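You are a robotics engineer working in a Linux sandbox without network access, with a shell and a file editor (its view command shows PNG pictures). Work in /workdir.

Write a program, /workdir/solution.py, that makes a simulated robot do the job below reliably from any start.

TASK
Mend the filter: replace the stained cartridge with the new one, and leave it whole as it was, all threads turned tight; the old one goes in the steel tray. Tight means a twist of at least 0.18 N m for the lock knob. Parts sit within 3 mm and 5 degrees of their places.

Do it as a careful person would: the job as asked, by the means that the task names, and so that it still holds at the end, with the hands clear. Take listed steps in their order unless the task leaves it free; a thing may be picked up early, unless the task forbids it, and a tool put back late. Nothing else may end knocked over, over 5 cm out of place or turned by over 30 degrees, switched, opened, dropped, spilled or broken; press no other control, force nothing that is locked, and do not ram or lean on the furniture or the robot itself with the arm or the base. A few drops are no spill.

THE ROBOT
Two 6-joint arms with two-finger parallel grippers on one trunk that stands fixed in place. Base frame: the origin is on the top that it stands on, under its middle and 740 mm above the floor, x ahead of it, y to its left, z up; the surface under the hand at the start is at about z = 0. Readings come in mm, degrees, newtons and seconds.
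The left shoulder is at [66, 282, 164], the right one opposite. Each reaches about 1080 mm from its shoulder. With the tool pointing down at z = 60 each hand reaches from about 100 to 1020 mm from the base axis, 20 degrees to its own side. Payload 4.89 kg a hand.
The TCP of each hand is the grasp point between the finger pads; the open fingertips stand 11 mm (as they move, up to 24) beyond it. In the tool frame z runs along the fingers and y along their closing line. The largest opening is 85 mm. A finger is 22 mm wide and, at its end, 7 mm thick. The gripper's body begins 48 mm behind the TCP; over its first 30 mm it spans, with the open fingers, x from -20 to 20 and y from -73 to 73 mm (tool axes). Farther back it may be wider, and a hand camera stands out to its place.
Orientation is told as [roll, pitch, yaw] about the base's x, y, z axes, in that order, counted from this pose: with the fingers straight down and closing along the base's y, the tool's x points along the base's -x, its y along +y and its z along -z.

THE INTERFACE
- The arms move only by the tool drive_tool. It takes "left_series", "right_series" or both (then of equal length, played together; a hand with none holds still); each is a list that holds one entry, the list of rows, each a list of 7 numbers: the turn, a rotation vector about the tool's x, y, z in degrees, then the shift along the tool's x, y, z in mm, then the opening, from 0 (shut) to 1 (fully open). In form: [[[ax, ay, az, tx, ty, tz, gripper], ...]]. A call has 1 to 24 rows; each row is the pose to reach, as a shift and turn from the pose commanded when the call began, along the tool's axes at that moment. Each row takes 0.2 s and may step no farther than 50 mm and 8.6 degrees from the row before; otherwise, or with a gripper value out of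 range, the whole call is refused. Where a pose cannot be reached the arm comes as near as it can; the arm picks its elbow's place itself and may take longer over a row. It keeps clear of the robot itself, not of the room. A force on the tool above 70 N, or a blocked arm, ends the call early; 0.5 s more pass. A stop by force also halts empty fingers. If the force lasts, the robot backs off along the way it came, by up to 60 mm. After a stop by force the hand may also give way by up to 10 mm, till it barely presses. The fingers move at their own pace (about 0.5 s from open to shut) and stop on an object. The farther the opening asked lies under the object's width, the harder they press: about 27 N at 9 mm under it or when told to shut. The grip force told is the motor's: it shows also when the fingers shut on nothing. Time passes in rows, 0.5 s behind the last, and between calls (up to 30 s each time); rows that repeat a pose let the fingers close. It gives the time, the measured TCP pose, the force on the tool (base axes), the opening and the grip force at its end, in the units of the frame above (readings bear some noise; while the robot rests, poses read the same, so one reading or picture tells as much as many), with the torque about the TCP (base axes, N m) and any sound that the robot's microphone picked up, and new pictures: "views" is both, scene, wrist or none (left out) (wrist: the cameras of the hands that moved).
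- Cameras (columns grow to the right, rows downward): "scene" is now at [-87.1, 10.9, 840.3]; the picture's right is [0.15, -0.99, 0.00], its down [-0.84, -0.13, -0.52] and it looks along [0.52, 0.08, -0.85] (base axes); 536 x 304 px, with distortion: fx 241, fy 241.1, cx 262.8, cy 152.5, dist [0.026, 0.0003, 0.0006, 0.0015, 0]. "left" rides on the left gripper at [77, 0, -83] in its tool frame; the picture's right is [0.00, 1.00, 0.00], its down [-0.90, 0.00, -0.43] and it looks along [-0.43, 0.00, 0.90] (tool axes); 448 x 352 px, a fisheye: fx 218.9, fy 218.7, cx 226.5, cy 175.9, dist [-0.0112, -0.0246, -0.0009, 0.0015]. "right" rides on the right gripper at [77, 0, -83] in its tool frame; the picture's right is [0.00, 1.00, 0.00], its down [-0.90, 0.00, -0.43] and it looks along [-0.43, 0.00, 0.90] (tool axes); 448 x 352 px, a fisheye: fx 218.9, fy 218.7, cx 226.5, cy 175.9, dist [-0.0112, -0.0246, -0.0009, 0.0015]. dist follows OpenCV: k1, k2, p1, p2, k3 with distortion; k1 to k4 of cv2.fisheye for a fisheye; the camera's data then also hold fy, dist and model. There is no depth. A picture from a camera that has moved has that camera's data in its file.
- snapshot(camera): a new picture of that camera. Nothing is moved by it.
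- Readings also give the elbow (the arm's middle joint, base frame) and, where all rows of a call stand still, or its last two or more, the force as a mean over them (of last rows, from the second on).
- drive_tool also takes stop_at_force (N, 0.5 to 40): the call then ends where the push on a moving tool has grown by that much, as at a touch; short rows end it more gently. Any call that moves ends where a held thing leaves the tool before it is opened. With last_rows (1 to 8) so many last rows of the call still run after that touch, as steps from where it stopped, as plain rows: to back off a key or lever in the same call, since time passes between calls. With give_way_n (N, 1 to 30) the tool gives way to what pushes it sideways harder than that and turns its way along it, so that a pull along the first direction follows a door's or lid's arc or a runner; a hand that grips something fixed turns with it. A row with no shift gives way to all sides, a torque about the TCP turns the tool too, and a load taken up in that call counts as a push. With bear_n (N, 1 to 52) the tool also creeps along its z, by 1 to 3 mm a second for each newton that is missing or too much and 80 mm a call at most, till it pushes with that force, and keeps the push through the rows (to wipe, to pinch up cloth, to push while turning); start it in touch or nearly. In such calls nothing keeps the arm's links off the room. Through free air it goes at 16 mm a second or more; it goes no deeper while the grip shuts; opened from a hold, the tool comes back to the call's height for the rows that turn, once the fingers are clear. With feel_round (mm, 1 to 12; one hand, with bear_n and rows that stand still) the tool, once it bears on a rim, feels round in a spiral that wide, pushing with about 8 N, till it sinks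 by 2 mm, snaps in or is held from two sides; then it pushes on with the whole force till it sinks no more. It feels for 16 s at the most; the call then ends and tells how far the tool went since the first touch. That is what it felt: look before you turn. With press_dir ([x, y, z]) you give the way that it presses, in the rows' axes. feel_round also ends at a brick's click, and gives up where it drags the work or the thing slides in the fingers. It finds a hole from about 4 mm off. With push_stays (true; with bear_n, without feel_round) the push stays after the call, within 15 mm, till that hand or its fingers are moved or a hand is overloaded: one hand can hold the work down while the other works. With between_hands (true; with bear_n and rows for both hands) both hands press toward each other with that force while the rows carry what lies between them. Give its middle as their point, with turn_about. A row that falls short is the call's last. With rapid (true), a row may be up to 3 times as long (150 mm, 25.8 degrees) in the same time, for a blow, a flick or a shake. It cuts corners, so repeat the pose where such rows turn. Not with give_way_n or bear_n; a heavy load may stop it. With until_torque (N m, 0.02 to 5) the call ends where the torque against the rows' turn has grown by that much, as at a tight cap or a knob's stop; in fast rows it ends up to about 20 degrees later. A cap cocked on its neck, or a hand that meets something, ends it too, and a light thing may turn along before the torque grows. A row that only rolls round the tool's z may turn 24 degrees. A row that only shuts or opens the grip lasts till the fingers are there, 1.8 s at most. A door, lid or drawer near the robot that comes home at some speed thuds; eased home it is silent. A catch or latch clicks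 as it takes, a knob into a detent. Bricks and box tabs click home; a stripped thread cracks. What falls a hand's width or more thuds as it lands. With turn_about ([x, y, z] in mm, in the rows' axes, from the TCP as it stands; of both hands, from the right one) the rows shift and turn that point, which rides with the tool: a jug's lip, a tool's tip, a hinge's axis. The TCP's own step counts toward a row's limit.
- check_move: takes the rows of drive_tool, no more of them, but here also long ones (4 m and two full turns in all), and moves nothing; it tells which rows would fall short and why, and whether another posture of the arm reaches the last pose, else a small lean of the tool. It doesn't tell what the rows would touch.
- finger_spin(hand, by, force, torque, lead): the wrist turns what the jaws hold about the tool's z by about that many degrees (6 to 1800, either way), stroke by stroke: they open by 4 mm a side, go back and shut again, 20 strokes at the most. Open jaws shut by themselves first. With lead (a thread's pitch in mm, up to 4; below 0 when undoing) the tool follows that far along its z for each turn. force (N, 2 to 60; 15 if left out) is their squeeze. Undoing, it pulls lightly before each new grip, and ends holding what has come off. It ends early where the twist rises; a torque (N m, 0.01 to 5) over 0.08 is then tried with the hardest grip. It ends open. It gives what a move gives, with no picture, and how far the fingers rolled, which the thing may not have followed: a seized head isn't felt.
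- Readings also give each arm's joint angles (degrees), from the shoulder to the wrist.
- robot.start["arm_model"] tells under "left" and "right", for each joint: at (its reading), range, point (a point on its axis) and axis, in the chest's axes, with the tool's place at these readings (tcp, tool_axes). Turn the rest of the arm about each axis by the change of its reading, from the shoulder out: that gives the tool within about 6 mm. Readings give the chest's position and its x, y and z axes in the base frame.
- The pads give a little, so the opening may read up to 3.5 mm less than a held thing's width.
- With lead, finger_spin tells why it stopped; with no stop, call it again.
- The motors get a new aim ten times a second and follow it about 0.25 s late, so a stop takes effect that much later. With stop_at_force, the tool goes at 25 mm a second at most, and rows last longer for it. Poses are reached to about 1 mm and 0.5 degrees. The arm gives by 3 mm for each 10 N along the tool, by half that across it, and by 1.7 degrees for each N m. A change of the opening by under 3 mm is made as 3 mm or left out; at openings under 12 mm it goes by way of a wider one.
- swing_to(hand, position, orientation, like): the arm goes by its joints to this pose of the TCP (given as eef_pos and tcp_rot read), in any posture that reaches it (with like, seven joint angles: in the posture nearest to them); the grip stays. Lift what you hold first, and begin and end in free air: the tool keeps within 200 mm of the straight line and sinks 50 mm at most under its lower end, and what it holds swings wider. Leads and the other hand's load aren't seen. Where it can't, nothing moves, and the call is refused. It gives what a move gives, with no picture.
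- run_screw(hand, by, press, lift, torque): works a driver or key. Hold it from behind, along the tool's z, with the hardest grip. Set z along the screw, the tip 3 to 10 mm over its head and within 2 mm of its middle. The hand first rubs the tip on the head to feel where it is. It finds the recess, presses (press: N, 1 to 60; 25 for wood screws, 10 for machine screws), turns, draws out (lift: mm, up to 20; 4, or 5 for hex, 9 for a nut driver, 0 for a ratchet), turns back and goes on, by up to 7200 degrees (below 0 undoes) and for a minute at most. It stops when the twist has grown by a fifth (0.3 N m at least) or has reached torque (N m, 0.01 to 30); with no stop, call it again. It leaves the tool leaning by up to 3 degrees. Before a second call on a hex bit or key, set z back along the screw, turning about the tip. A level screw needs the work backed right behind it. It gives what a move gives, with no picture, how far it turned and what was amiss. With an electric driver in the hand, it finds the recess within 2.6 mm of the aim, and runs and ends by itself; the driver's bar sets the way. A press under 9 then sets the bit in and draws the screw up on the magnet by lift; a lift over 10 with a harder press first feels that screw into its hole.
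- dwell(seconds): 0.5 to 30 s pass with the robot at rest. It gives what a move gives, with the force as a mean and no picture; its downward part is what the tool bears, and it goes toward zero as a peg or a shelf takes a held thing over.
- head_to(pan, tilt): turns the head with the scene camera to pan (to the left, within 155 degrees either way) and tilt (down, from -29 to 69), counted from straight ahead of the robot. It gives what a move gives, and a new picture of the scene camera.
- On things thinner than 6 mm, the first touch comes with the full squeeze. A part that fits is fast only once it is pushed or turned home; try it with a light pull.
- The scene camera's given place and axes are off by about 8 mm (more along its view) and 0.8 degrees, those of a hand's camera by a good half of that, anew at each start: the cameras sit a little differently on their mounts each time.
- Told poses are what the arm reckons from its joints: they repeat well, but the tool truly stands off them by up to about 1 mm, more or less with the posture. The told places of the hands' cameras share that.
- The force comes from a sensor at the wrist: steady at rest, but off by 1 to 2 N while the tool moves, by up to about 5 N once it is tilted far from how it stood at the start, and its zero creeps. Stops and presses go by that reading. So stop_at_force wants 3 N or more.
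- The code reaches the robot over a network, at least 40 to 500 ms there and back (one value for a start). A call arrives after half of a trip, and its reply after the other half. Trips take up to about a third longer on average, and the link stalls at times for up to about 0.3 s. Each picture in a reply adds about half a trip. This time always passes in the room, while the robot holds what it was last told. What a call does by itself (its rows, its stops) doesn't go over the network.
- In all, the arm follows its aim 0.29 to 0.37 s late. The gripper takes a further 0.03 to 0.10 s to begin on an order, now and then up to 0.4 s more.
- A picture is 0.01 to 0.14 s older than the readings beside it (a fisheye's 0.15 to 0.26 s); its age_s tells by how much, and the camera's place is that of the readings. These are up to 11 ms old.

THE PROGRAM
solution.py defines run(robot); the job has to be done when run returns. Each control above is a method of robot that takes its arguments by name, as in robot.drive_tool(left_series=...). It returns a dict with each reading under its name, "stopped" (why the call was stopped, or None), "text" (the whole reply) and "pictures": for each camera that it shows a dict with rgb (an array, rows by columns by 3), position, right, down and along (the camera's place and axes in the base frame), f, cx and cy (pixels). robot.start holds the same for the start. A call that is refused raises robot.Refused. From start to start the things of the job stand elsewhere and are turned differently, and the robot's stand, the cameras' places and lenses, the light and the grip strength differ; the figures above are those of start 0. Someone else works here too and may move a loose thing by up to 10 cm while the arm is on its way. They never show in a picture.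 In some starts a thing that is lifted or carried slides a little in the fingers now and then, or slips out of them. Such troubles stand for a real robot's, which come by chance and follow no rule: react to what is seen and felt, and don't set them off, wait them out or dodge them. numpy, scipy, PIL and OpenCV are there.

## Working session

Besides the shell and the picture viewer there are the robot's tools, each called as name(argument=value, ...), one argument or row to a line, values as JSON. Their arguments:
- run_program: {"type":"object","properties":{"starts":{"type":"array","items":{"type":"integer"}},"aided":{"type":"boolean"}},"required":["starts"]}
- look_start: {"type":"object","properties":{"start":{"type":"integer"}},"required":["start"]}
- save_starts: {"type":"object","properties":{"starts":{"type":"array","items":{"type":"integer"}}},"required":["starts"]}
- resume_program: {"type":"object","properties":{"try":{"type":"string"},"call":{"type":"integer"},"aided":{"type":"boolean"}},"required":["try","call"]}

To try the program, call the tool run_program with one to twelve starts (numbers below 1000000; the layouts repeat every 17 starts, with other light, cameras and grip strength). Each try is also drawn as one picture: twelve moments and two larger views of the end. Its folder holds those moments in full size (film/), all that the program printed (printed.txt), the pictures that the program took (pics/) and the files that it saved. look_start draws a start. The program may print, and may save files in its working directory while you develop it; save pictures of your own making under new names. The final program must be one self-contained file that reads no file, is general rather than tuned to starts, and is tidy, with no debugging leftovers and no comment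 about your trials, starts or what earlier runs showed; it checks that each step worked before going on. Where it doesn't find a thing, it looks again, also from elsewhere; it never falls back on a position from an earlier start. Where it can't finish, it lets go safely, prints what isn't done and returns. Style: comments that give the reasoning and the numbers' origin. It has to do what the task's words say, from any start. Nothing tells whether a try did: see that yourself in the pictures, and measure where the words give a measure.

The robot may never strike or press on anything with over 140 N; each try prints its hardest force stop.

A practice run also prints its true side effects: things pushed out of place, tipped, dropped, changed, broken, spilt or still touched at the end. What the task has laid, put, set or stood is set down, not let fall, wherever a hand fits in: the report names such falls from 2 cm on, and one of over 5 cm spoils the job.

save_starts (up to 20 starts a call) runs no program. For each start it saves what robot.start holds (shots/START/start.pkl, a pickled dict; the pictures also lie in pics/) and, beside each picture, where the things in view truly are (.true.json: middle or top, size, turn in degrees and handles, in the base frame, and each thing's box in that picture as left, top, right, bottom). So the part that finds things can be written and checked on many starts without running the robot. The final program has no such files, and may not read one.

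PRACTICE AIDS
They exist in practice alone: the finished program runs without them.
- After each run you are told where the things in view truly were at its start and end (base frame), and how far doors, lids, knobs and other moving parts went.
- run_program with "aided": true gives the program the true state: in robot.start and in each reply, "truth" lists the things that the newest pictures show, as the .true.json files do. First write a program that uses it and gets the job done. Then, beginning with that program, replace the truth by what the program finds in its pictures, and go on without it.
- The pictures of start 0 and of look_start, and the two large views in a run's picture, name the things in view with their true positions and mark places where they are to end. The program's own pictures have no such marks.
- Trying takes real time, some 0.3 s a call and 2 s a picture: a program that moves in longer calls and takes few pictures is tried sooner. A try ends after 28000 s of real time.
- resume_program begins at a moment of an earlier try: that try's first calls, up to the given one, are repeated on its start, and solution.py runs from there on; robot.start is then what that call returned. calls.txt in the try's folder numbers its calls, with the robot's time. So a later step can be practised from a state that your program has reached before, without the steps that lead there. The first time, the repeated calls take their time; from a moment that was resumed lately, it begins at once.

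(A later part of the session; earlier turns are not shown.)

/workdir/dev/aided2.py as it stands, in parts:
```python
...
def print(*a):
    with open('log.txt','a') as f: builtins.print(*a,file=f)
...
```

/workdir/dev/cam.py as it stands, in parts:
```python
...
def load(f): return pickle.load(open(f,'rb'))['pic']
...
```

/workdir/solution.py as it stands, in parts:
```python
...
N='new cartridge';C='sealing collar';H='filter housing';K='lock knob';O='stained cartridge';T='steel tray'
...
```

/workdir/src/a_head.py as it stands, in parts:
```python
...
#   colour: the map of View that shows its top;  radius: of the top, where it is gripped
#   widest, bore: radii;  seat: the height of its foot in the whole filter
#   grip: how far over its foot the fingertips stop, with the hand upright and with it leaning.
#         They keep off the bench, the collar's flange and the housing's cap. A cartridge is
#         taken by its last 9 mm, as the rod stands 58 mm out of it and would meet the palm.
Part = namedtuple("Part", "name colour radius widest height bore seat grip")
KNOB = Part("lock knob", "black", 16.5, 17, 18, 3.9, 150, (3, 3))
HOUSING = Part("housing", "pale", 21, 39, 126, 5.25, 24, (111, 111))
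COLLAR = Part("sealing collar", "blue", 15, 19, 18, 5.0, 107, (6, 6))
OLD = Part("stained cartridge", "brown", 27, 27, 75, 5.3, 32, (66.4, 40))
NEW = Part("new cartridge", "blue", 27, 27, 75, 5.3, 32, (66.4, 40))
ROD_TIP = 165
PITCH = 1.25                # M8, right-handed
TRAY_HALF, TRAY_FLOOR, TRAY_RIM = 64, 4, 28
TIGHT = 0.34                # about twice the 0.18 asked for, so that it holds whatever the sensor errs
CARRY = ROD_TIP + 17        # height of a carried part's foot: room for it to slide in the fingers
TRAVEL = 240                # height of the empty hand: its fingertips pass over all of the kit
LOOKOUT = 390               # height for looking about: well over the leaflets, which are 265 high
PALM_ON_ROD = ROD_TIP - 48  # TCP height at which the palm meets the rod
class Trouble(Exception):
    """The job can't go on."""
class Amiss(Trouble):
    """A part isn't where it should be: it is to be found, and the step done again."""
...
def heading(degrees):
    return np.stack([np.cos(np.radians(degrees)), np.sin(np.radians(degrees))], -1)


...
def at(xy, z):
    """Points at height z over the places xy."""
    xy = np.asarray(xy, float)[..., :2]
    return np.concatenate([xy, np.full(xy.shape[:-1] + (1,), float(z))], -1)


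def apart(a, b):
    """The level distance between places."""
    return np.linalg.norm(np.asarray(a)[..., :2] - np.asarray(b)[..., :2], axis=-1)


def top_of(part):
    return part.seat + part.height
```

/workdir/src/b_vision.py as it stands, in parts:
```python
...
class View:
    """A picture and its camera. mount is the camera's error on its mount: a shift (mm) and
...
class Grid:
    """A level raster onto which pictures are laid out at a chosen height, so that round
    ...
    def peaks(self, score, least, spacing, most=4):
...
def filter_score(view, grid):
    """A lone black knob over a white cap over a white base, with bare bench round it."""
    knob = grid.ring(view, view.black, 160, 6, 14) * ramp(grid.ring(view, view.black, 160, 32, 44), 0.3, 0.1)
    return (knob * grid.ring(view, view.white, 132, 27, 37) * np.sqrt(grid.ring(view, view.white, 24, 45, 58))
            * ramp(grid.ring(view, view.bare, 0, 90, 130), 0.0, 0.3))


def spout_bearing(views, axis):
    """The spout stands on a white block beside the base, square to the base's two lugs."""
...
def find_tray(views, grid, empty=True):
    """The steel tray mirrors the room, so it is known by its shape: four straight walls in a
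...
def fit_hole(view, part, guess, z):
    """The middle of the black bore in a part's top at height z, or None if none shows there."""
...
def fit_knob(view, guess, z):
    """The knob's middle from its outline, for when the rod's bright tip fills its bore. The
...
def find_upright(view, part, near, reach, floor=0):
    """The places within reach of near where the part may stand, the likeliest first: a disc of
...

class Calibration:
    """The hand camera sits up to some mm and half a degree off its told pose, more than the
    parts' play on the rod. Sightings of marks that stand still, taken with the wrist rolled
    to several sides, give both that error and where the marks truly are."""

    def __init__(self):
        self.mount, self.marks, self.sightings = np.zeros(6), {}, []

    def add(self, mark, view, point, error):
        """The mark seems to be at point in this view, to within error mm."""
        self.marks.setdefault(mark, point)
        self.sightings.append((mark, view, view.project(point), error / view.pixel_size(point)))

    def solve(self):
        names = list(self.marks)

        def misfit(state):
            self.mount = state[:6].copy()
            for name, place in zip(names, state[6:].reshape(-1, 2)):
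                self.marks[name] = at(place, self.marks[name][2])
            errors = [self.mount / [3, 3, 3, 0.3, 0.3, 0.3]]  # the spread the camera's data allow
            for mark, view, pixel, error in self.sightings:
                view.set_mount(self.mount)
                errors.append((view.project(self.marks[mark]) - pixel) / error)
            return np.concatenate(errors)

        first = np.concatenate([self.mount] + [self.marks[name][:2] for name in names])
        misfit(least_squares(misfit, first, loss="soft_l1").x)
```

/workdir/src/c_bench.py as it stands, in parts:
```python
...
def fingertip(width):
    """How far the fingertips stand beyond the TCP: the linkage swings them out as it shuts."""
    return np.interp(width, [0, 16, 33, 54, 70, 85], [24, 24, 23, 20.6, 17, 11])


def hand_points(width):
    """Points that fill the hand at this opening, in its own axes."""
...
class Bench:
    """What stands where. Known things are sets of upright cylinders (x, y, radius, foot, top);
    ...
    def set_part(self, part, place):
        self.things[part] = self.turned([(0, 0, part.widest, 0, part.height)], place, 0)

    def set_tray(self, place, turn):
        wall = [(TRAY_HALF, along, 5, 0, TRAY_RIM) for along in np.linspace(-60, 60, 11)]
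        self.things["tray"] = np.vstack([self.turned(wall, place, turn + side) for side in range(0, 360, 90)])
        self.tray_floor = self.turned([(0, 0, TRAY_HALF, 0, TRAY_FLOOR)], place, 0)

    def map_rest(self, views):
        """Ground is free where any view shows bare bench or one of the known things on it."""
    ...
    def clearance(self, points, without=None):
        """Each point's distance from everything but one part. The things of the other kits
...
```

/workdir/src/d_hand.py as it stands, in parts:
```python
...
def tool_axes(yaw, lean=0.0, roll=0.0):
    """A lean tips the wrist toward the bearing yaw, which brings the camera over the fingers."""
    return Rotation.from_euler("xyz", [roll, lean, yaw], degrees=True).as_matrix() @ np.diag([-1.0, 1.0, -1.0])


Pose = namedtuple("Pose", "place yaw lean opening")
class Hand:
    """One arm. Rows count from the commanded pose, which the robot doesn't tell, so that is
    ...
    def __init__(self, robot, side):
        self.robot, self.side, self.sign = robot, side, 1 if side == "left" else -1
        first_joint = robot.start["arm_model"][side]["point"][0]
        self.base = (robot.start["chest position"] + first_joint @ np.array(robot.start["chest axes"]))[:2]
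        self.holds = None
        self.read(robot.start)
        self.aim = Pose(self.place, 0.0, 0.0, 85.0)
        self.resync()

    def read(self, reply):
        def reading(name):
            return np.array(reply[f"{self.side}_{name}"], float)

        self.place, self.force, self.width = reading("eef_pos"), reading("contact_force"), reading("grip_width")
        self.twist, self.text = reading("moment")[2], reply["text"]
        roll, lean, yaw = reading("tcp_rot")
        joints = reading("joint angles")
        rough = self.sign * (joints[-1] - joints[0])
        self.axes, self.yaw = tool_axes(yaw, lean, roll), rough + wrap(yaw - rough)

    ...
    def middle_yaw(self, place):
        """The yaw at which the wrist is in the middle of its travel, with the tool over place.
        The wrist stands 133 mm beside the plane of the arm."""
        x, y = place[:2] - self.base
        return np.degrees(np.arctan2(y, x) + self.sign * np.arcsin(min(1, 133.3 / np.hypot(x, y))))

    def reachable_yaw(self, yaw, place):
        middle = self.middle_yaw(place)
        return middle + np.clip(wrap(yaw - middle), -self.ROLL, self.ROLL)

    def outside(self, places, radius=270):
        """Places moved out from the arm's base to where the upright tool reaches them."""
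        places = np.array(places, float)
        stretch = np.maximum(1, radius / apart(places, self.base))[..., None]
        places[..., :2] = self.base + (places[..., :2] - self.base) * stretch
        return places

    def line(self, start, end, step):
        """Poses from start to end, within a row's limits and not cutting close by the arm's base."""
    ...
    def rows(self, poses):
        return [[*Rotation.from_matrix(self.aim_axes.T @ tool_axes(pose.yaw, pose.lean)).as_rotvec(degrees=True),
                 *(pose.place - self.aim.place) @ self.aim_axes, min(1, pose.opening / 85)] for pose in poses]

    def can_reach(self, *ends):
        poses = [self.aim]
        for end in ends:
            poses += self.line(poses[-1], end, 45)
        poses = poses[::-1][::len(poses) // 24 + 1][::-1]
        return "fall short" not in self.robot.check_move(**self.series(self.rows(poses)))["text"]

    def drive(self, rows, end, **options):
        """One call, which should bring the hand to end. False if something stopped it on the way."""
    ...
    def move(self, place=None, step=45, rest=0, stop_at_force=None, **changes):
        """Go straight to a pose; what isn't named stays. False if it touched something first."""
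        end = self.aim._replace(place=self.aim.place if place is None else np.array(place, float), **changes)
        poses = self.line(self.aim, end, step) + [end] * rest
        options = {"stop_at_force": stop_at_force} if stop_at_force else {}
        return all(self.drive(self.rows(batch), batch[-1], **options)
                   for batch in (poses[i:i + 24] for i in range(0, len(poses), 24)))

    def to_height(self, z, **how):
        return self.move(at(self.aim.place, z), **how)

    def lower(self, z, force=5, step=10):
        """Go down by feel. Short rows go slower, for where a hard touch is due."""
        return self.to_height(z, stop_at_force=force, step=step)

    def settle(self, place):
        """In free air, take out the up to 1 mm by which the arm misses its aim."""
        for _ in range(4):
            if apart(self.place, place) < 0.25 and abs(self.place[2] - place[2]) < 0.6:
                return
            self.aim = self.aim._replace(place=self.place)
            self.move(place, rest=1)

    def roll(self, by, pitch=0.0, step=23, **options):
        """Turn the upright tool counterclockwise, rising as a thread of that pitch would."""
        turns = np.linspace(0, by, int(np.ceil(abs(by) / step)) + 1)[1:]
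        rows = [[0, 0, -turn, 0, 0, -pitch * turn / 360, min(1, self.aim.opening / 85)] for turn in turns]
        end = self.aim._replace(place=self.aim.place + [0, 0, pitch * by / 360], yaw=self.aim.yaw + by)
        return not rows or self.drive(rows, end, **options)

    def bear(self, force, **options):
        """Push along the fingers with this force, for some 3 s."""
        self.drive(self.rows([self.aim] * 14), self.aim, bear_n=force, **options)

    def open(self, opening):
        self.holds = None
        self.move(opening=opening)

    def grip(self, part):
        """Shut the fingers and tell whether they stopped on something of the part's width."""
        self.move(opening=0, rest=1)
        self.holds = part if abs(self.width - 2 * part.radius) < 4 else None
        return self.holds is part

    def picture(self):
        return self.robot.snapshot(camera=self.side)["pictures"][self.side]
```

View /workdir/start0/pics/000_scene.png

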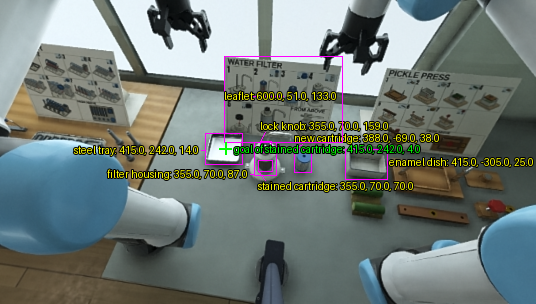

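```bash
cd /tmp && ls t*.py; for f in t5.py t6.py t7.py t8.py t9.py; do echo "--- $f"; cat $f; done; cat /workdir/dev/lib1.py | head -5; cat /workdir/runs/013_start5/solution.py | tail -40
```

```text
t.py
t1.py
t2.py
t3.py
t4.py
t5.py
t6.py
t7.py
t8.py
t9.py
--- t5.py
import sys,time; sys.path.insert(0,'/workdir/dev')
from data import *; from vision import *
np.set_printoptions(precision=0,suppress=True,linewidth=200)
g=Grid((150,-950),(650,950),3)
FF={3:(355,570),5:(305,520),7:(305,470),13:(305,470)}
for k in range(17):
    s=pickle.load(open(f'/workdir/shots/{k}/start.pkl','rb')); F=np.array(FF.get(k,(355,70))); o=f'{k:2d}'
    for n in ('scene','left','right'):
        v=View(s['pictures'][n]); sc=filter_score(v,g); near=np.linalg.norm(g.xy-F,axis=2)<40
        o+=f' | {n} {(sc*near).max():.2f} false {(sc*~near).max():.2f}'
    print(o)
A=[]
for run in RUNS:
    fr=frames(run); F=np.array(fr[3]['T']['lock knob']['centre'][:2]); r=[]
    V=[View(d['pic']) for d in fr[:5]]
    for v in V:
        sc=filter_score(v,g); near=np.linalg.norm(g.xy-F,axis=2)<40
        r+=[(sc*near).max(),(sc*~near).max()]
    A.append(r)
    T=[d['T']['filter scrap'] for d in fr if 'filter scrap' in d['T']][0]; t0=time.time()
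    G=Grid(F-[330,480],F+[250,480],3); s,p,y=find_tray(V[:3],G); t1=time.time()-t0
    G2=Grid(F-[330,480],F+[250,60],3); s2,p2,_=find_tray(V[:3],G2)
    o=f'{run[-7:]} spout {spout_bearing(V[:3],F)} tray {s:.2f} {p-T["top"][:2]} {(y-T["yaw"]+45)%90-45:.0f} false {s2:.2f} t{t1:.1f}'
    for i in (29,30,33,34,40):
        s,p,y=find_tray([View(fr[i]['pic'])],Grid(np.array(T['top'][:2])-220,np.array(T['top'][:2])+220,3)); o+=f' | {s:.2f} {p-T["top"][:2] if s else None}'
    print(o)
np.set_printoptions(precision=2); print(np.min(A,0)[::2],np.mean(A,0)[::2],np.max(A,0)[1::2])
--- t6.py
import sys,time; sys.path.insert(0,'/workdir/dev')
from data import *; from vision import *
np.set_printoptions(precision=2,suppress=True,linewidth=200)
from collections import defaultdict
S=defaultdict(list); t0=time.time(); miss=[]; false=[]
for run in RUNS[int(sys.argv[1])::2]:
    fr=frames(run); F=np.array(fr[3]['T']['lock knob']['centre'][:2])
    for d in fr:
        if d['tag'] not in('survey','near','parked','around','after'): continue
        v=View(d['pic'])
        for P in (KNOB,HOUSING,COLLAR,OLD,NEW):
            t=d['T'].get(P.name)
            if not t or t['foot_top_z'][0]>5: continue
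            c=np.array(t['centre'][:2]); fl=t['foot_top_z'][0]; z=fl+P.height
            off=apart(c,d['p']); 
            if d['tag']!='survey' and off>70: continue
            kind=(P.name,'far' if d['p'][2]-z>130 else 'mid' if d['p'][2]-z>60 else 'near' if d['p'][2]-z>25 else 'around')
            g=Grid(c-60,c+60,1.5); sc=(part_score(v,P,g,z)*(apart(g.xy,c)<25)).max()
            r=find_upright(v,P,c,300 if d['tag']=='survey' else 130,fl)
            ok=len(r)>0 and apart(r[0],c)<20
            S[kind].append([ok,sc,sum(apart(x,c)>20 for x in r)])
            if not ok: miss.append((d['file'][14:-4],P.name[:6],round(float(sc),2)))
            false+=[(d['file'][14:-4],P.name[:6],np.round(x-F).tolist()) for x in r if apart(x,c)>20]
for k in sorted(S):
    a=np.array(S[k],float); print(k,len(a),'found',a[:,0].mean().round(2),'score min/mean',a[:,1].min().round(2),a[:,1].mean().round(2),'false',a[:,2].sum())
print(miss[:30]); print(false[:20]); print(time.time()-t0)
--- t7.py
import sys,time; sys.path.insert(0,'/workdir/dev')
from data import *; from vision import *
np.set_printoptions(precision=0,suppress=True,linewidth=200)
for run in (RUNS[0],RUNS[10]):
    print([int(((d['pic']['rgb'][100,200].astype(float)+2)/View(d['pic']).relative[100,200])[1]) for d in frames(run)])
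--- t8.py
import sys,time; sys.path.insert(0,'/workdir/dev')
from data import *; from vision import *
from collections import defaultdict
np.set_printoptions(precision=2,suppress=True,linewidth=200)
def raw(view, part, guess, z):
    centre = np.array(guess[:2], float); pixel = view.pixel_size(at(centre, z))
    for _ in range(4):
        edges, darkness = radial_edges(view, centre, z, np.linspace(0, part.bore + 1 + 3 * pixel, 40), 6)
        fit = least_squares(lambda c: apart(edges, c) - c[2], [*centre, part.bore], loss="cauchy", f_scale=0.3 * pixel); centre = fit.x[:2]
    return centre,fit.x[2],np.percentile(abs(fit.fun), 75),darkness
def seed(v,c,z):
    g=Grid(c-10,c+10,0.5); val=v.rgb.max(2); s=g.ring(v,255-val,z,0,3); return g.peaks(s,0,1,1)[0][1]
S=defaultdict(list)
for run in RUNS:
    fr=frames(run); ref={}
    for d in fr:
        if d['tag'] not in('gripped','lifted','carried','over','half','around'): continue
        v=View(d['pic'])
        for P in (KNOB,HOUSING,COLLAR,OLD,NEW):
            t=d['T'].get(P.name)
            if not t: continue
            c=np.array(t['centre'][:2]); z=t['foot_top_z'][1]
            if apart(c,d['p'])>3 or not 0<d['p'][2]-z<20: continue
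            if z<172 and apart(c,fr[3]['T']['lock knob']['centre'])<5: continue
            if d['tag']=='gripped' or P not in ref: ref[P]=[d['p'][2]-z,None]
            z=d['p'][2]-ref[P][0]
            h,r,res,dk=raw(v,P,seed(v,c,z),z); o=(at(h,z)-d['p'])@d['R']
            if ref[P][1] is None: ref[P][1]=o
            S[P.name].append([r,res,dk,*(o-ref[P][1])[:2]])
            if np.abs(o-ref[P][1]).max()>0.6 or res>0.3: print(d['file'][14:],P.name,np.array([r,res,dk]),o-ref[P][1])
for k in S:
    a=np.array(S[k]); print(k,len(a),'mean',a.mean(0),'sd',a.std(0),'min',a.min(0),'max',a.max(0))
--- t9.py
import sys; sys.path.insert(0,'/workdir/dev')
from data import *; from vision import *
from PIL import Image
s=pickle.load(open('/workdir/shots/0/start.pkl','rb')); am=s['arm_model']; print(str(am['left'])[:420]); print([k for k in s if not k.startswith(('left','right'))])
fr=frames(RUNS[12]); F=np.array([355.,70.]); ims=[]
sp=np.array([[76,0,24],[76,0,120],[76,-6,133],[76,-18,138],[76,-77,138],[76,-90,133],[76,-95,120],[76,-95,105]],float)+[*F,0]
for i in (0,2,30,34,35,44):
    d=fr[i]; v=View(d['pic']); im=cv2.resize(d['pic']['rgb'],None,fx=3,fy=3,interpolation=cv2.INTER_CUBIC)
    uv=(v.project(sp)+.5)*3; cv2.polylines(im,[uv.astype(np.int32)],False,(255,0,0),1)
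    u,w=(v.project([F[0]+76,F[1]-30,80])*3).astype(int); im=cv2.copyMakeBorder(im,250,250,250,250,0)[max(0,w):max(0,w)+500,max(0,u):max(0,u)+500]
    ims.append(cv2.resize(im,(500,500))[::-1,::-1])
Image.fromarray(np.vstack([np.hstack(ims[:3]),np.hstack(ims[3:])])).save('/tmp/m.png')
import numpy as np, cv2, pickle, json
from scipy.spatial.transform import Rotation as Rot
DOWN=np.diag([-1.,1.,-1.])
def rpy(r=0,p=0,y=0): return Rot.from_euler('xyz',[r,p,y],degrees=True).as_matrix()@DOWN
class Short(Exception): pass
    def roll(s,by,lead=0,astep=23,g=None,tag='',hold=0,**kw):
        g=s.opening if g is None else g
        n=int(np.ceil(abs(by)/astep))
        rows=[[0.,0.,float(-by*k/n),0.,0.,float(-lead*by*k/n/360),float(min(1,g/85))] for k in range(1,n+1)]
        r=s.robot.drive_tool(**{s.side+'_series':[rows+rows[-1:]*hold]},**kw); s.take(r)
        s.aim=s.aim+s.aim_axes[:,2]*rows[-1][5]; s.aim_axes=s.aim_axes@Rot.from_euler('z',-by,degrees=True).as_matrix(); s.yaw+=by; s.opening=g
        if r['stopped'] or 'bear_n' in kw or 'give_way_n' in kw: s.sync()
        if tag or r['stopped']: s.show(tag)
        return r
def truth(r,name):
    for t in (r.get('truth') or []):
        if t['name']==name: return t
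def tr(r,*names):
    for n in names:
        t=truth(r,n)
        if t: print('   TRUE',n,t.get('centre'),t['yaw'],t.get('tilt'),t.get('foot_top_z'))
def look(a,name,*names):
    r=a.robot.snapshot(camera=a.side); pic=r['pictures'][a.side]
    pickle.dump(dict(pic=pic,p=a.pos,R=a.axes,w=a.width,truth=r.get('truth')),open(name+'.pkl','wb'))
    tr(r,*names)
    return r
def spin(a,**kw):
    r=a.robot.finger_spin(hand=a.side,**kw); a.take(r); a.sync(); a.show('spin'); a.opening=a.width if a.squeeze<5 else 0
    return r
def chk(a,pts):
    rows=[[*np.degrees(Rot.from_matrix(a.aim_axes.T@rpy(0,l,y)).as_rotvec()),*(a.aim_axes.T@(np.array(q,float)-a.aim)),1.0] for q,y,l in pts]
    rows=[[float(v) for v in r] for r in rows]
    r=a.robot.check_move(**{a.side+'_series':[rows]})
    return r
def run(robot):
    a=Hand(robot,'left'); b=Hand(robot,'right')
    r=chk(a,[([300,420,300],0,0),([300,420,86],0,0)]); print(r)
    for rr in (150,160,175,190,205,220,240):
        for z in (26,86,270):
          for dy in (0,90,-90):
            p=[60+rr,420,z]; m=a.mid_yaw(p)
            r=chk(a,[([360,420,300],0,0),([p[0],p[1],300],m+dy,0),(p,m+dy,0)]); print(rr,z,dy,r['text'].replace('\n',' | ')[:330])
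    r=chk(b,[([350,300,250],60,0),([218,384,200],60,0),([218,384,86],60,0)]); print(r['text'])
    a.go([400,700,380],60)
    r=chk(b,[([350,300,250],60,0),([218,384,200],60,0),([218,384,86],60,0)]); print(r['text'])
```

```bash
cd /workdir && python -c "
import json,glob,pickle
for s in range(17):
    T={}
    for f in glob.glob(f'shots/{s}/pics/*.true.json'):
        d=json.load(open(f)); d=d if isinstance(d,list) else d.get('things',[])
        for t in d: T[t['name']]=t
    st=pickle.load(open(f'shots/{s}/start.pkl','rb'))
    g=lambda n:(T[n]['centre'][:2] if n in T else None)
    print(s,'K',g('lock knob'),'N',g('new cartridge'),'T',g('steel tray'),'L',g('leaflet'),'left',st['left_eef_pos'],st['left_tcp_rot'][2],'right',st['right_eef_pos'],st['head pan, tilt'])
"
```

```text
0 K [355.0, 70.0] N [388.0, -69.0] T [415.0, 242.0] L [600.0, 51.0] left [472.6, 302.6, 427.1] 0.0 right [458.8, -121.7, 412.7] [8.6, 58.6]
1 K [355.0, 70.0] N [207.0, 19.0] T [339.0, 294.0] L [569.0, 208.0] left [462.7, 317.4, 436.7] 0.0 right [471.7, -51.7, 399.2] [11.5, 63.0]
2 K [355.0, 70.0] N [379.0, -68.0] T [409.0, 236.0] L [596.0, 151.0] left [610.8, 351.8, 351.1] -0.1 right [553.6, -89.1, 363.1] [12.1, 58.9]
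3 K [355.0, 570.0] N [309.0, 360.0] T [227.0, 651.0] L [606.0, 493.0] left [379.0, 507.0, 404.9] 0.0 right [386.2, 42.4, 376.3] [44.7, 53.6]
4 K [355.0, 70.0] N [383.0, -87.0] T None L [606.0, 92.0] left [479.7, 396.5, 377.0] 0.0 right [380.2, -80.3, 428.8] [29.0, 54.5]
5 K [305.0, 520.0] N [218.0, 384.0] T None L [564.0, -70.0] left [429.4, 503.4, 385.2] 0.0 right [473.2, 39.4, 392.5] [60.8, 57.2]
6 K [355.0, 70.0] N [427.0, -35.0] T None L [603.0, 120.0] left [523.6, 403.9, 429.5] 0.0 right [470.3, -64.4, 419.4] [41.9, 68.8]
7 K [305.0, 470.0] N [299.0, 299.0] T None L [564.0, -120.0] left [208.5, 1136.9, 351.9] 0.0 right [386.7, 38.2, 366.0] [48.1, 53.4]
8 K [355.0, 70.0] N [409.0, -83.0] T [349.0, 300.0] L [570.0, 103.0] left [496.5, 393.2, 378.3] 0.0 right [555.2, -82.1, 348.8] [14.2, 59.1]
9 K [355.0, 70.0] N [440.0, -77.0] T None L [591.0, 184.0] left [488.0, 276.6, 373.7] 0.1 right [534.5, -171.0, 382.8] [1.8, 64.5]
10 K [355.0, 70.0] N [240.0, 7.0] T None L [568.0, 3.0] left [472.6, 302.4, 445.4] 0.0 right [471.1, -59.4, 421.5] [18.8, 62.7]
11 K [355.0, 70.0] N [260.0, -134.0] T [348.0, 296.0] L [604.0, 29.0] left [431.3, 359.0, 360.8] 0.0 right [381.1, -76.9, 421.8] [1.8, 62.0]
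12 K [355.0, 70.0] N [279.0, -79.0] T None L [572.0, 24.0] left [480.7, 290.0, 413.1] 0.0 right [470.6, -60.6, 409.4] [-0.4, 64.9]
13 K [305.0, 470.0] N [220.0, 316.0] T None L [564.0, -120.0] left [207.8, 1132.7, 324.6] -0.1 right [385.5, 50.7, 363.6] [45.9, 66.0]
14 K [355.0, 70.0] N [325.0, -196.0] T None L [571.0, 19.0] left [603.4, 289.7, 361.1] 0.0 right [461.9, -107.6, 398.5] [-11.3, 66.5]
15 K [355.0, 70.0] N [351.0, -66.0] T None L [566.0, 171.0] left [533.3, 406.2, 380.2] 0.0 right [536.0, -166.1, 377.9] [-2.5, 63.8]
16 K [355.0, 70.0] N [363.0, -61.0] T None L [598.0, 94.0] left [453.5, 330.5, 426.7] 0.0 right [458.3, -124.1, 409.1] [21.7, 63.6]
```

```bash
cd /workdir && python - <<'EOF'
import re
p='src/d_hand.py'; s=open(p).read()
s=s.replace('''        self.holds = None
        self.read(robot.start)''','''        self.holds, self.heard = None, ""
        self.read(robot.start)''')
s=s.replace('''        self.twist, self.text = reading("moment")[2], reply["text"]
''','''        self.twist, self.pictures = reading("moment")[2], reply.get("pictures")
        self.heard += "".join(line for line in reply["text"].splitlines() if line.startswith("heard"))
''')
s=s.replace('''    def lower(self, z, force=5, step=10):
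        """Go down by feel. Short rows go slower, for where a hard touch is due."""
        return self.to_height(z, stop_at_force=force, step=step)
''','''    def lower(self, z, step=10):
        """Go down by feel; False if it touched. 4.5 N is clear of the sensor's 2 N in motion."""
        return z > self.aim.place[2] or self.to_height(z, stop_at_force=4.5, step=step)

    def touch(self, due, beyond):
        """Go down till it touches, in slow short rows near the height due. False if it doesn't."""
        return not (self.lower(due + 4) and self.lower(due - beyond, step=1.5))
''')
s=s.replace('''    def picture(self):
        return self.robot.snapshot(camera=self.side)["pictures"][self.side]''','''    def pull(self):
        """Tell whether the held thing is fast: if it is, 2.5 mm of pull take about 8 N."""
        place, force = self.aim.place, self.force[2]
        self.move(place + [0, 0, 2.5])
        fast = self.force[2] < force - 3
        self.move(place)
        return fast

    def picture(self):
        """A still row comes first, as the arm lags and a picture is older than its readings."""
        self.drive(self.rows([self.aim]), self.aim, views="wrist")
        return self.pictures[self.side]''')
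open(p,'w').write(s)

p='src/b_vision.py'; s=open(p).read()
s=s.replace('''class Calibration:''','''def find_bore(view, part, near, reach, floor=0):
    """The exact middle of an upright part within reach of near, or None."""
    guesses = [near] + [place for _, place in find_upright(view, part, near, reach, floor)]
    bores = (fit_hole(view, part, guess, floor + part.height) for guess in guesses)
    return next((bore for bore in bores if bore is not None), None)


class Calibration:''')
open(p,'w').write(s)

p='src/a_head.py'; s=open(p).read()
s=s.replace('''#   widest, bore: radii;  seat: the height of its foot in the whole filter
''','''#   widest, bore: radii;  seat: the height of its foot in the whole filter
#   short: how far over its seat it stops until it is screwed or pressed home
''')
s=s.replace('''"name colour radius widest height bore seat grip")''','''"name colour radius widest height bore seat short grip")''')
s=s.replace("3.9, 150, (3, 3)","3.9, 150, 7.5, (3, 3)").replace("5.25, 24, (111","5.25, 24, 0, (111").replace("5.0, 107, (6","5.0, 107, 2, (6").replace("5.3, 32, (66","5.3, 32, 0, (66")
open(p,'w').write(s)
EOF
cat > src/e_job.py <<'EOF'


def depth(part, lean=0):
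    """The TCP's height over the foot of a part in its grip. A finger is 22 wide."""
    down, aside = heading(lean)
    return part.grip[lean > 0] + fingertip(2 * part.radius) * down + 11 * aside


def clear_opening(part):
    """11 mm of room to each side of a part."""
    return 2 * part.radius + 22


def stand_off(grasp):
    """Where the hand takes its last look at a part, the fingers still clear of it: over it or,
    leaning, beside it."""
    return grasp.place + (at(75 * heading(grasp.yaw), 0) if grasp.lean else [0, 0, 36])


# -------------------------------------------------------------------------------- the job

class Job:
    # Round the filter. The camera rides 77 behind the TCP and the gripper hides what lies far
    # ahead, so the first six see all the bench within reach. The others are for a second look.
    LOOKOUTS = [(120, 220), (120, 0), (120, -220), (-20, -200), (-20, 0), (-20, 200),
                (50, 340), (50, 110), (50, -110), (50, -300)]

    def __init__(self, robot):
        self.robot = robot
        self.hands = [Hand(robot, "left"), Hand(robot, "right")]
        self.hand = self.hands[0]
        self.calibration = Calibration()
        self.on_rod = {part: part.seat for part in (OLD, COLLAR, HOUSING, KNOB)}  # the heights of their feet
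        self.places = {}                # of the other parts: the middles of their feet
        self.axis = self.tray = self.bench = None
        self.home_yaw = 0.0             # keeps the fingers and the camera away from the spout
        self.off_centre = 0.0           # the held part's bore, along the tool's x
        self.as_gripped = None          # its picture just after the grip, and its bore in that

    # Looking about

    def travel(self, place, z, yaw=None, **changes):
        """Rise to z if the hand is lower, then cross to place."""
        hand = self.hand
        if hand.aim.place[2] < z - 1:
            hand.to_height(z)
        hand.move(at(place, z), yaw=hand.reachable_yaw(self.home_yaw if yaw is None else yaw, place), **changes)

    def look(self):
        return View(self.hand.picture(), self.calibration.mount)

    def look_from(self, place, z=LOOKOUT):
        self.travel(self.hand.outside(place), z, 0, lean=0, opening=85)
        return self.look()

    def choose_hand(self, place, gap):
        """The nearer hand works. The other steps aside by just the gap, as a wall may be near."""
        self.hand, idle = self.hands if place[1] >= 0 else self.hands[::-1]
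        x, y, z = idle.aim.place
        aside = idle.sign * min(idle.sign * place[1] + gap, abs(idle.base[1]))
        if idle.sign * (aside - y) > 0:
            idle.move(idle.outside([x, aside, max(z, LOOKOUT)]))

    def find_filter(self):
        """Look down on each lead in the first pictures, then along the bench."""
        grid = Grid((150, -950), (600, 950), 3)

        def leads(view):
            return grid.peaks(filter_score(view, grid), 0.4, 60)

        first = [lead for picture in self.robot.start["pictures"].values() for lead in leads(View(picture))]
        side = 1 if self.robot.start["head pan, tilt"][0] >= 0 else -1
        stations = [place for _, place in sorted(first, key=lambda lead: -lead[0])]
        stations += [np.array([360.0, side * y]) for y in (450, 150, 750, -150, -450, -750)]
        while stations:
            station = stations.pop(0)
            self.choose_hand(station, 300)
            view = self.look_from(station)
            for score, place in leads(view):
                knob = fit_knob(view, place, top_of(KNOB))
                if knob is not None and score > 0.5:
                    self.axis = knob
                    self.choose_hand(knob, 490)  # half a metre: the parts and two wrists fit in
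                    return
            stations = [place for place in stations if apart(place, station) > 40]
        raise Trouble("the filter isn't to be seen")

    def calibrate(self, mark, z, sight, error):
        """Look at one mark from four sides; sight finds it in a view."""
        hand = self.hand
        middle = hand.middle_yaw(hand.place)
        for turn in (135, 45, -45, -135):
            hand.roll(middle + turn - hand.aim.yaw)
            view = self.look()
            place = sight(view)
            if place is not None:
                self.calibration.add(mark, view, at(place, z), error)
        self.calibration.solve()

    def survey(self):
        """Find the filter's axis and spout, the tray, the new cartridge and the free bench."""
        self.find_filter()
        self.calibration.add(KNOB, self.look_from(self.axis), at(self.axis, top_of(KNOB)), 1e3)
        self.travel(self.axis, top_of(KNOB) + 100)
        self.calibrate(KNOB, top_of(KNOB), lambda view: fit_knob(view, self.axis, top_of(KNOB)), 0.5)
        self.axis = self.calibration.marks[KNOB][:2]
        views = []
        for offset in self.LOOKOUTS:
            views.append(self.look_from(self.axis + offset))
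            if len(views) >= 6:
                self.home_yaw = spout_bearing(views, self.axis)
                self.bench = Bench(self.axis, self.home_yaw)
                if self.spot_tray(views) and self.spot(NEW, views, self.axis, 450):
                    self.bench.map_rest(views)
                    return
        raise Trouble("the steel tray or the new cartridge isn't to be seen")

    def spot_tray(self, views, empty=True):
        """The tray's outline scores 0.6 and more, the print on the leaflets half of that."""
        near, reach = (self.axis, [300, 480]) if self.tray is None else (self.tray, [200, 200])
        score, place, turn = find_tray(views, Grid(near - reach, near + reach, 3), empty)
        if score > 0.4:
            self.tray = place
            self.bench.set_tray(place, turn)
        return score > 0.4

    def note(self, part, place):
        in_tray = apart(place, self.tray) < TRAY_HALF
        self.places[part] = at(place, TRAY_FLOOR if in_tray else 0)
        self.bench.set_part(part, place)

    def spot(self, part, views, near, reach):
        """Note the place that the views agree on best, if they show the part at all."""
        hits = [(score, place) for view in views for score, place in find_upright(view, part, near[:2], reach)
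                if apart(place, self.axis) > 60]
        if hits:
            scores, places = map(np.array, zip(*hits))
            weights = max(scores * (apart(places[:, None], places) < 15), key=sum)
            self.note(part, weights @ places / weights.sum())
        return bool(hits)

    def locate(self, part):
        """Look where the part was last, and 100 mm round it in case it was moved; then all round."""
        last = self.places[part]
        if self.spot(part, [self.look_from(last, TRAVEL + part.height)], last, 130):
            return
        for offset in self.LOOKOUTS:
            if self.spot(part, [self.look_from(self.axis + offset)], self.axis, 450):
                return
        raise Trouble(f"the {part.name} isn't standing anywhere in sight")

    # Parts on the bench

    def plan(self, part, foot, leans=(0, 30, 42, 55)):
        """The pose for gripping a part with its foot at this place, or None. The hand leans only
        where it can't come from above: under the spout, or close to the arm's own base."""
        opening, options = clear_opening(part), []
        body = hand_points(opening)
        for lean in leans:
            for turn in range(-165, 180, 15):
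                yaw = self.hand.reachable_yaw(self.home_yaw + turn, foot)
                grasp = Pose(foot + [0, 0, depth(part, lean)], yaw, lean, opening)
                way = np.vstack([np.linspace(grasp.place, stand_off(grasp), 3),
                                 np.linspace(stand_off(grasp), at(stand_off(grasp), TRAVEL), 7)[1:]])
                room = self.bench.clearance(way[:, None] + body @ tool_axes(yaw, lean).T, without=part).min()
                if room > 8:
                    options.append((min(room, 25) - lean - abs(turn) / 30, grasp))
            if lean == 0 or lean == leans[-1]:
                for _, grasp in sorted(options, key=lambda option: -option[0]):
                    way = (at(stand_off(grasp), CARRY + depth(part)), stand_off(grasp), grasp.place)
                    if self.hand.can_reach(*[grasp._replace(place=place, opening=0) for place in way]):
                        return grasp
                options = []
        return None

    def back_off(self, grasp):
        self.hand.move(stand_off(grasp))
        self.hand.to_height(TRAVEL)

    def close_in(self, part, grasp):
        """Come in by feel and grip. False, with the hand up again, if the part isn't there."""
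        hand, floor = self.hand, self.places[part][2]
        self.travel(stand_off(grasp), TRAVEL, grasp.yaw, lean=grasp.lean, opening=grasp.opening)
        bore = find_bore(self.look(), part, grasp.place[:2], 12, floor) if hand.lower(stand_off(grasp)[2]) else None
        if bore is None:
            hand.to_height(TRAVEL)
            return False
        grasp = grasp._replace(place=at(bore, grasp.place[2]))
        hand.settle(stand_off(grasp))
        if hand.move(grasp.place, step=10, stop_at_force=4.5):
            hand.settle(grasp.place)
            if hand.grip(part):
                view = self.look()
                gripped = fit_hole(view, part, hand.place, floor + part.height)
                if gripped is not None and apart(gripped, hand.place) < 2.5:
                    self.off_centre = (bore - hand.place[:2]) @ hand.axes[:2, 0]
                    self.as_gripped = view.picture, gripped, floor + part.height
                    return True
            hand.open(grasp.opening)
        self.back_off(grasp)
        return False

    def pick(self, part):
        """Take a part from the bench and lift it to the carrying height."""
        hand = self.hand
        for _ in range(5):
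            self.locate(part)
            grasp = self.plan(part, self.places[part])
            if grasp is None:
                raise Trouble(f"no way to grip the {part.name} is clear")
            if self.close_in(part, grasp):
                if grasp.lean:  # out sideways, just off the bench
                    hand.to_height(grasp.place[2] + 8)
                    hand.move(stand_off(grasp) + [0, 0, 8], step=15)
                hand.to_height(CARRY + depth(part, grasp.lean))
                return
        raise Trouble(f"the {part.name} can't be gripped")

    def set_down(self, part, pose):
        """Stand the held part by feel. False, with the part up again, if it meets something
        higher or lower than a slide in the fingers would explain."""
        hand, height = self.hand, CARRY + depth(part, pose.lean)
        aside = stand_off(pose) if pose.lean else pose.place
        self.travel(aside, height, pose.yaw)
        if hand.lower(pose.place[2] + 12) and hand.move(at(pose.place, hand.aim.place[2]), stop_at_force=4.5):
            if hand.touch(pose.place[2], beyond=12):
                self.note(part, hand.place)
                hand.open(pose.opening)
                hand.move(stand_off(pose))
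                foot = self.places[part]
                bore = find_bore(self.look(), part, foot[:2], 15, foot[2])
                if bore is None:
                    raise Amiss(f"the {part.name} doesn't stand where it was set down")
                self.note(part, bore)
                return True
        hand.move(at(aside, pose.place[2] + 25))
        hand.to_height(height)
        return False

    def park(self, part):
        """Stand the held part near the filter where there is most room. 80 mm are enough for
        the hand; 350 from the arm's base leaves it within reach even if someone moves it."""
        hand, grid = self.hand, self.bench.grid
        room = self.bench.clearance(at(grid.xy, 0), without=part) - part.widest
        reach = apart(grid.xy, hand.base)
        merit = 200 + np.minimum(room, 80) - 0.1 * apart(grid.xy, self.axis) - 0.15 * np.maximum(350 - reach, 0)
        usable = (room > 15) & (reach > 270) & (apart(grid.xy, (0, 0)) > 200)
        for _, place in grid.peaks(merit * usable, 1, 40, most=10):
            pose = self.plan(part, at(place, 0), [0])
            if pose and hand.aim.lean:
                pose = self.plan(part, at(place, 0), [hand.aim.lean])
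            if pose and self.set_down(part, pose):
                return
        raise Trouble(f"there is no room to put the {part.name} down")

    def bring_out(self, part):
        """Only an upright hand puts a part on the rod, so one that it can't get at is moved first."""
        if not self.plan(part, self.places[part], [0]):
            self.pick(part)
            self.park(part)

    # Parts on the rod

    def feel_for(self, part):
        """With a fingertip to each side of the rod, feel whether the part is on it, and how high."""
        hand, gap = self.hand, 16
        self.travel(self.axis, TRAVEL, lean=0, opening=gap)
        self.on_rod.pop(part, None)
        if hand.touch(top_of(part) + fingertip(gap), beyond=8):
            self.on_rod[part] = hand.place[2] - fingertip(gap) - part.height
        hand.to_height(TRAVEL)

    def grip_on_rod(self, part):
        hand, z = self.hand, max(self.on_rod[part] + depth(part), PALM_ON_ROD + 2)
        self.travel(self.axis, TRAVEL, lean=0, opening=clear_opening(part))
        if not hand.touch(z, beyond=0):
            hand.settle(at(self.axis, z))
            if hand.grip(part):
                return
        raise Amiss(f"the {part.name} isn't on the rod as it should be")

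    def regrip_knob(self, turn):
        """Grip the knob anew, with the wrist this far from the middle of its travel. Gives
        the twist that the sensor reads with nothing in the hand."""
        hand = self.hand
        hand.open(46)
        hand.roll(hand.middle_yaw(self.axis) + turn - hand.aim.yaw)
        zero = hand.twist
        if not hand.grip(KNOB):
            raise Amiss("the lock knob isn't between the fingers")
        return zero

    def centre_on_knob(self):
        """The arm gives, so a grip on the fixed knob draws the TCP onto the axis along the
        closing line. Two grips square to each other fix the axis better than the camera does."""
        hand = self.hand
        for turn in (0, -90):
            self.regrip_knob(turn)
            closing = hand.axes[:2, 1]
            self.axis = self.axis + closing * ((hand.place[:2] - self.axis) @ closing)
        hand.open(46)
        hand.settle(at(self.axis, hand.aim.place[2]))

    def unscrew(self):
        """The thread has about seven turns."""
        hand = self.hand
        for _ in range(12):
            self.regrip_knob(-hand.ROLL)
            hand.roll(2 * hand.ROLL, PITCH)
            if not hand.pull():
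                return
        raise Trouble("the lock knob doesn't come off")

    def take_off(self, part):
        self.grip_on_rod(part)
        if part is KNOB:
            if self.on_rod[part] < part.seat + part.short / 2:
                self.centre_on_knob()
            self.unscrew()
        if not self.hand.to_height(CARRY + depth(part), stop_at_force=35):  # more than a push fit holds
            raise Amiss(f"the {part.name} sticks")
        del self.on_rod[part]

    def get(self, part):
        if part in self.on_rod:
            self.take_off(part)
        else:
            self.pick(part)

    def remove(self, part):
        self.get(part)
        self.park(part)
        if part is HOUSING and not self.hand.aim.lean:  # its black bore in white is the sharpest mark there is
            place = self.places[part][:2]
            self.calibrate(part, part.height, lambda view: find_bore(view, part, place, 8), 0.1)

    def discard(self, part):
        """Stand the old cartridge in the tray and see that it is in there."""
        hand = self.hand
        self.get(part)
        pose = self.plan(part, at(self.tray, TRAY_FLOOR), [hand.aim.lean])
        if not (pose and self.set_down(part, pose)):
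            self.park(part)
        views = [self.look_from(self.tray + offset) for offset in ((40, -90), (40, 90))]
        if not self.spot_tray(views, empty=False):
            views += [self.look_from(self.axis + offset) for offset in self.LOOKOUTS]
            if not self.spot_tray(views, empty=False):
                raise Trouble("the steel tray isn't to be seen any more")
        if apart(self.places[part], self.tray) > TRAY_HALF - 10:
            raise Amiss(f"the {part.name} isn't in the tray")

    def hold_over_rod(self, part):
        """Bring the bore over the rod's tip, and see that the part hasn't slid in the fingers."""
        hand = self.hand
        self.travel(self.axis, CARRY + depth(part))
        picture, bore, z = self.as_gripped
        now = fit_hole(View(dict(picture, rgb=hand.picture()["rgb"]), self.calibration.mount), part, bore, z)
        if now is None or apart(now, bore) > 0.8:  # the bores leave 1 mm round the rod
            raise Amiss(f"the {part.name} slid in the fingers")
        aim = at(self.axis - self.off_centre * hand.axes[:2, 0], ROD_TIP + depth(part) + 4)
        if hand.lower(aim[2]):
            hand.settle(aim)

    def slide_down(self, part):
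        """Lower the part along the rod to where it rests. Where it catches, feel round."""
        hand, due = self.hand, part.seat + part.short + depth(part)
        for _ in range(3):
            if hand.lower(due + 4):
                hand.touch(due, beyond=min(3, due - PALM_ON_ROD - 0.5))
                return
            hand.bear(10, feel_round=4)
        raise Amiss(f"the {part.name} doesn't go down the rod")

    def snap_home(self):
        """Push fits take 6 to 30 N. The collar snaps as it goes home and pops as it comes out."""
        hand = self.hand
        for force in (26, 38):
            hand.bear(force)
            hand.to_height(hand.place[2] + 0.5)
            if hand.heard.rfind("snap") > hand.heard.rfind("pop"):
                return

    def start_thread(self):
        """Back with the knob resting on the thread, then forward under a light push."""
        hand = self.hand
        for _ in range(3):
            hand.roll(hand.middle_yaw(self.axis) + hand.ROLL - hand.aim.yaw)
            hand.touch(hand.place[2], beyond=4)
            hand.to_height(hand.place[2] - 1)
            hand.roll(-2 * hand.ROLL, PITCH, step=14, until_torque=0.15)
            if hand.pull():
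                return
        raise Amiss("the lock knob's thread doesn't take")

    def tighten(self):
        """Turn on in small steps till the knob bears the twist. False if it still turns freely."""
        hand = self.hand
        zero, most = self.regrip_knob(60), 0
        for _ in range(24):
            hand.roll(-5, PITCH)
            most = max(most, hand.twist - zero)
            if most >= TIGHT:
                break
        return most > 0.7 * TIGHT  # a weak grip may slip short of TIGHT, yet well over 0.18

    def screw_on(self):
        """The thread runs with 0.05 N m; a rise by twice that tells that the knob has landed."""
        hand = self.hand
        self.start_thread()
        for _ in range(12):
            self.regrip_knob(hand.ROLL)
            if not hand.roll(-2 * hand.ROLL, PITCH, step=14, until_torque=0.1) and self.tighten():
                return
        raise Trouble("the lock knob doesn't get tight")

    def install(self, part):
        hand = self.hand
        if part in self.on_rod:
            self.grip_on_rod(part)
        else:
            self.pick(part)
            if hand.aim.lean:
                self.park(part)
                self.pick(part)
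            self.hold_over_rod(part)
        self.slide_down(part)
        if part is COLLAR:
            self.snap_home()
        if part is KNOB:
            self.screw_on()
        hand.open(clear_opening(part))
        self.bench.things.pop(part, None)
        self.feel_for(part)
        if part not in self.on_rod:
            raise Amiss(f"the {part.name} isn't on the rod")
        if self.on_rod[part] > part.seat + 2:
            self.take_off(part)
            raise Amiss(f"the {part.name} didn't go home")

    # When something is amiss

    def let_go(self):
        """Leave what is held on the rod if it is on there, else on the bench, and rise clear."""
        hand, part = self.hand, self.hand.holds
        if part:
            rest = depth(part, hand.aim.lean)
            if apart(hand.place, self.axis) < 10 and hand.place[2] - rest < ROD_TIP - 6:
                hand.lower(max(part.seat + rest, PALM_ON_ROD + 2))
            else:
                hand.to_height(CARRY + rest)
                self.park(part)
        hand.open(max(hand.width, clear_opening(part) if part else 0))
        hand.to_height(max(hand.place[2], TRAVEL))

    def attempt(self, step, part):
        """Do a step; after a mishap, find out where its part has got to and do it again."""
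        for _ in range(5):
            try:
                return step(part) if part else step()
            except Amiss as mishap:
                print(f"Trying again: {mishap}.")
                self.places.setdefault(part, at(self.hand.place, 0))
                self.let_go()
                if step != self.bring_out:
                    self.feel_for(part)
        raise Trouble("it went amiss five times")


def run(robot):
    job = Job(robot)
    steps = [("find the filter, the tray and the new cartridge", job.survey, None),
             ("get at the new cartridge", job.bring_out, NEW),
             ("take off the lock knob", job.remove, KNOB),
             ("take off the housing", job.remove, HOUSING),
             ("take off the sealing collar", job.remove, COLLAR),
             ("put the stained cartridge in the steel tray", job.discard, OLD),
             ("put in the new cartridge", job.install, NEW),
             ("press on the sealing collar", job.install, COLLAR),
             ("put on the housing", job.install, HOUSING),
             ("screw the lock knob tight", job.install, KNOB)]
    try:
        while steps:
            job.attempt(*steps[0][1:])
            steps.pop(0)
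        print("Done: the filter is whole and tight, with the new cartridge in it and the old one in the tray.")
    except (Trouble, robot.Refused) as trouble:
        print(f"Stopped: {trouble}. Not done: {'; '.join(name for name, *_ in steps)}.")
        try:
            job.let_go()
        except (Trouble, robot.Refused) as further:
            print(f"The hand isn't clear: {further}.")
EOF
cat > dev/harness.py <<'EOF'


# ======================================================================= development harness
import pickle as _pk, sys as _sys, time as _time, builtins as _bi
np.set_printoptions(precision=2, suppress=True, linewidth=200)
def _log(*a):
    with open('log.txt', 'a') as f: _bi.print(*a, file=f)
def print(*a):
    _bi.print(*a); _log('PRINT', *a)
_SKIP = {'drive', '<genexpr>', '_w', 'call', '<lambda>', '<listcomp>', 'attempt', 'run', '_chain', 'move', 'to_height'}
def _chain():
    f, out = _sys._getframe(1), []
    while f and f.f_code.co_name != 'run':
        if f.f_code.co_name not in _SKIP: out.append(f.f_code.co_name)
        f = f.f_back
    return '/'.join(out[::-1])
def _fmt(v):
    if isinstance(v, Part): return v.name
    if isinstance(v, (View, Grid, Job, Hand, Calibration, Bench)): return ''
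    if isinstance(v, Pose): return f'Pose({v.place},{v.yaw:.0f},{v.lean:.0f},{v.opening:.0f})'
    if isinstance(v, (list, tuple)): return '[' + ' '.join(x for x in map(_fmt, v) if x) + ']'
    if isinstance(v, (float, np.floating)): return f'{v:.2f}'
    if callable(v): return ''
    return str(v)
def _trace(fn):
    def _w(*a, **k):
        r = fn(*a, **k); _log('   #', fn.__name__, _fmt(a), '->', _fmt(r)); return r
    _w.__name__ = fn.__name__
    return _w
for _n in 'fit_hole fit_knob find_upright find_tray spout_bearing'.split(): globals()[_n] = _trace(globals()[_n])
Job.plan = _trace(Job.plan); Job.note = _trace(Job.note)
def _after(cls, name, what):
    fn = getattr(cls, name)
    def _w(self, *a, **k):
        r = fn(self, *a, **k); _log('   ##', name, _fmt(a), what(self, *a), _fmt(r)); return r
    setattr(cls, name, _w)
_after(Calibration, 'solve', lambda s: f'{s.mount} {[_fmt(v) for v in s.marks.values()]} n={len(s.sightings)}')
_after(Job, 'centre_on_knob', lambda s: s.axis)
_after(Job, 'feel_for', lambda s, p: _fmt(s.on_rod.get(p, np.nan) - p.seat))
_after(Job, 'close_in', lambda s, *a: _fmt(s.off_centre))
_after(Job, 'tighten', lambda s: s.hand.twist)
_after(Job, 'survey', lambda s: _pk.dump((s.bench.rest, s.bench.grid.xy, list(s.bench.things.values())), open('bench.pk', 'wb')))
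_NAMES = ('lock knob', 'filter housing', 'sealing collar', 'stained cartridge', 'new cartridge', 'steel tray')
HOOK = None
class _Proxy:
    def __init__(s, robot): s._r = robot; s.n = 0; s.calls = 0; s.start = robot.start; s.Refused = robot.Refused
    def __getattr__(s, name):
        fn = getattr(s._r, name)
        def call(**k):
            where = _chain()
            if HOOK: HOOK(s, name, k, where)
            r = fn(**k); s.calls += 1
            h = 'right' if 'right_series' in k or k.get('hand') == 'right' else 'left'
            if name == 'check_move':
                _log(f'{s.calls:4d}', where, r['text'].replace('\n', ' | ')[:110]); return r
            st = r['stopped'] or ''
            if "row's line" in st: st = 'TOUCH'
            more = [l for l in r['text'].split('\n') if l and not l.startswith(('left', 'right', 'chest', 'head', 't:', 'stop', 'pict'))]
            _log(f"{s.calls:4d} {where} t={r['t']} p={r[h+'_eef_pos']} r={r[h+'_tcp_rot']} F={r[h+'_contact_force']} M={r[h+'_moment'][2]} w={r[h+'_grip_width']} {st}", more or '')
            for cam, pic in (r.get('pictures') or {}).items():
                s.n += 1; tag = f"{s.n:02d}_" + '-'.join(w for w in where.split('/') if w not in ('look', 'picture', 'look_from'))[-30:]
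                _pk.dump(dict(pic=pic, p=np.array(r[h+'_eef_pos']), rot=r[h+'_tcp_rot'], w=r[h+'_grip_width'], truth=r.get('truth')), open(tag + '.pkl', 'wb'))
                _log('   PIC', tag, *[f"{t['name'].split()[0]}:{[int(c) for c in t['centre']]}{'/tilt%d' % t['tilt'] if t.get('tilt') else ''}" for t in r.get('truth') or [] if t['name'] in _NAMES])
            return r
        return call
_run = run
def run(robot):
    _run(_Proxy(robot))
EOF
cat > dev/build.sh <<'EOF'
#!/bin/bash
# build.sh [dev [extra.py]] : concatenates the pieces into solution.py
cd /workdir
cat src/a_head.py src/b_vision.py src/c_bench.py src/d_hand.py src/e_job.py > solution.py
if [ "$1" = dev ]; then cat dev/harness.py >> solution.py; shift; for f in "$@"; do cat $f >> solution.py; done; fi
python -c "import ast;ast.parse(open('/workdir/solution.py').read())" && python -m pyflakes solution.py 2>/dev/null; wc -l solution.py
EOF
chmod +x dev/build.sh; dev/build.sh dev; python -c "import solution"; rm -rf __pycache__
```

```text
1158 solution.py
```

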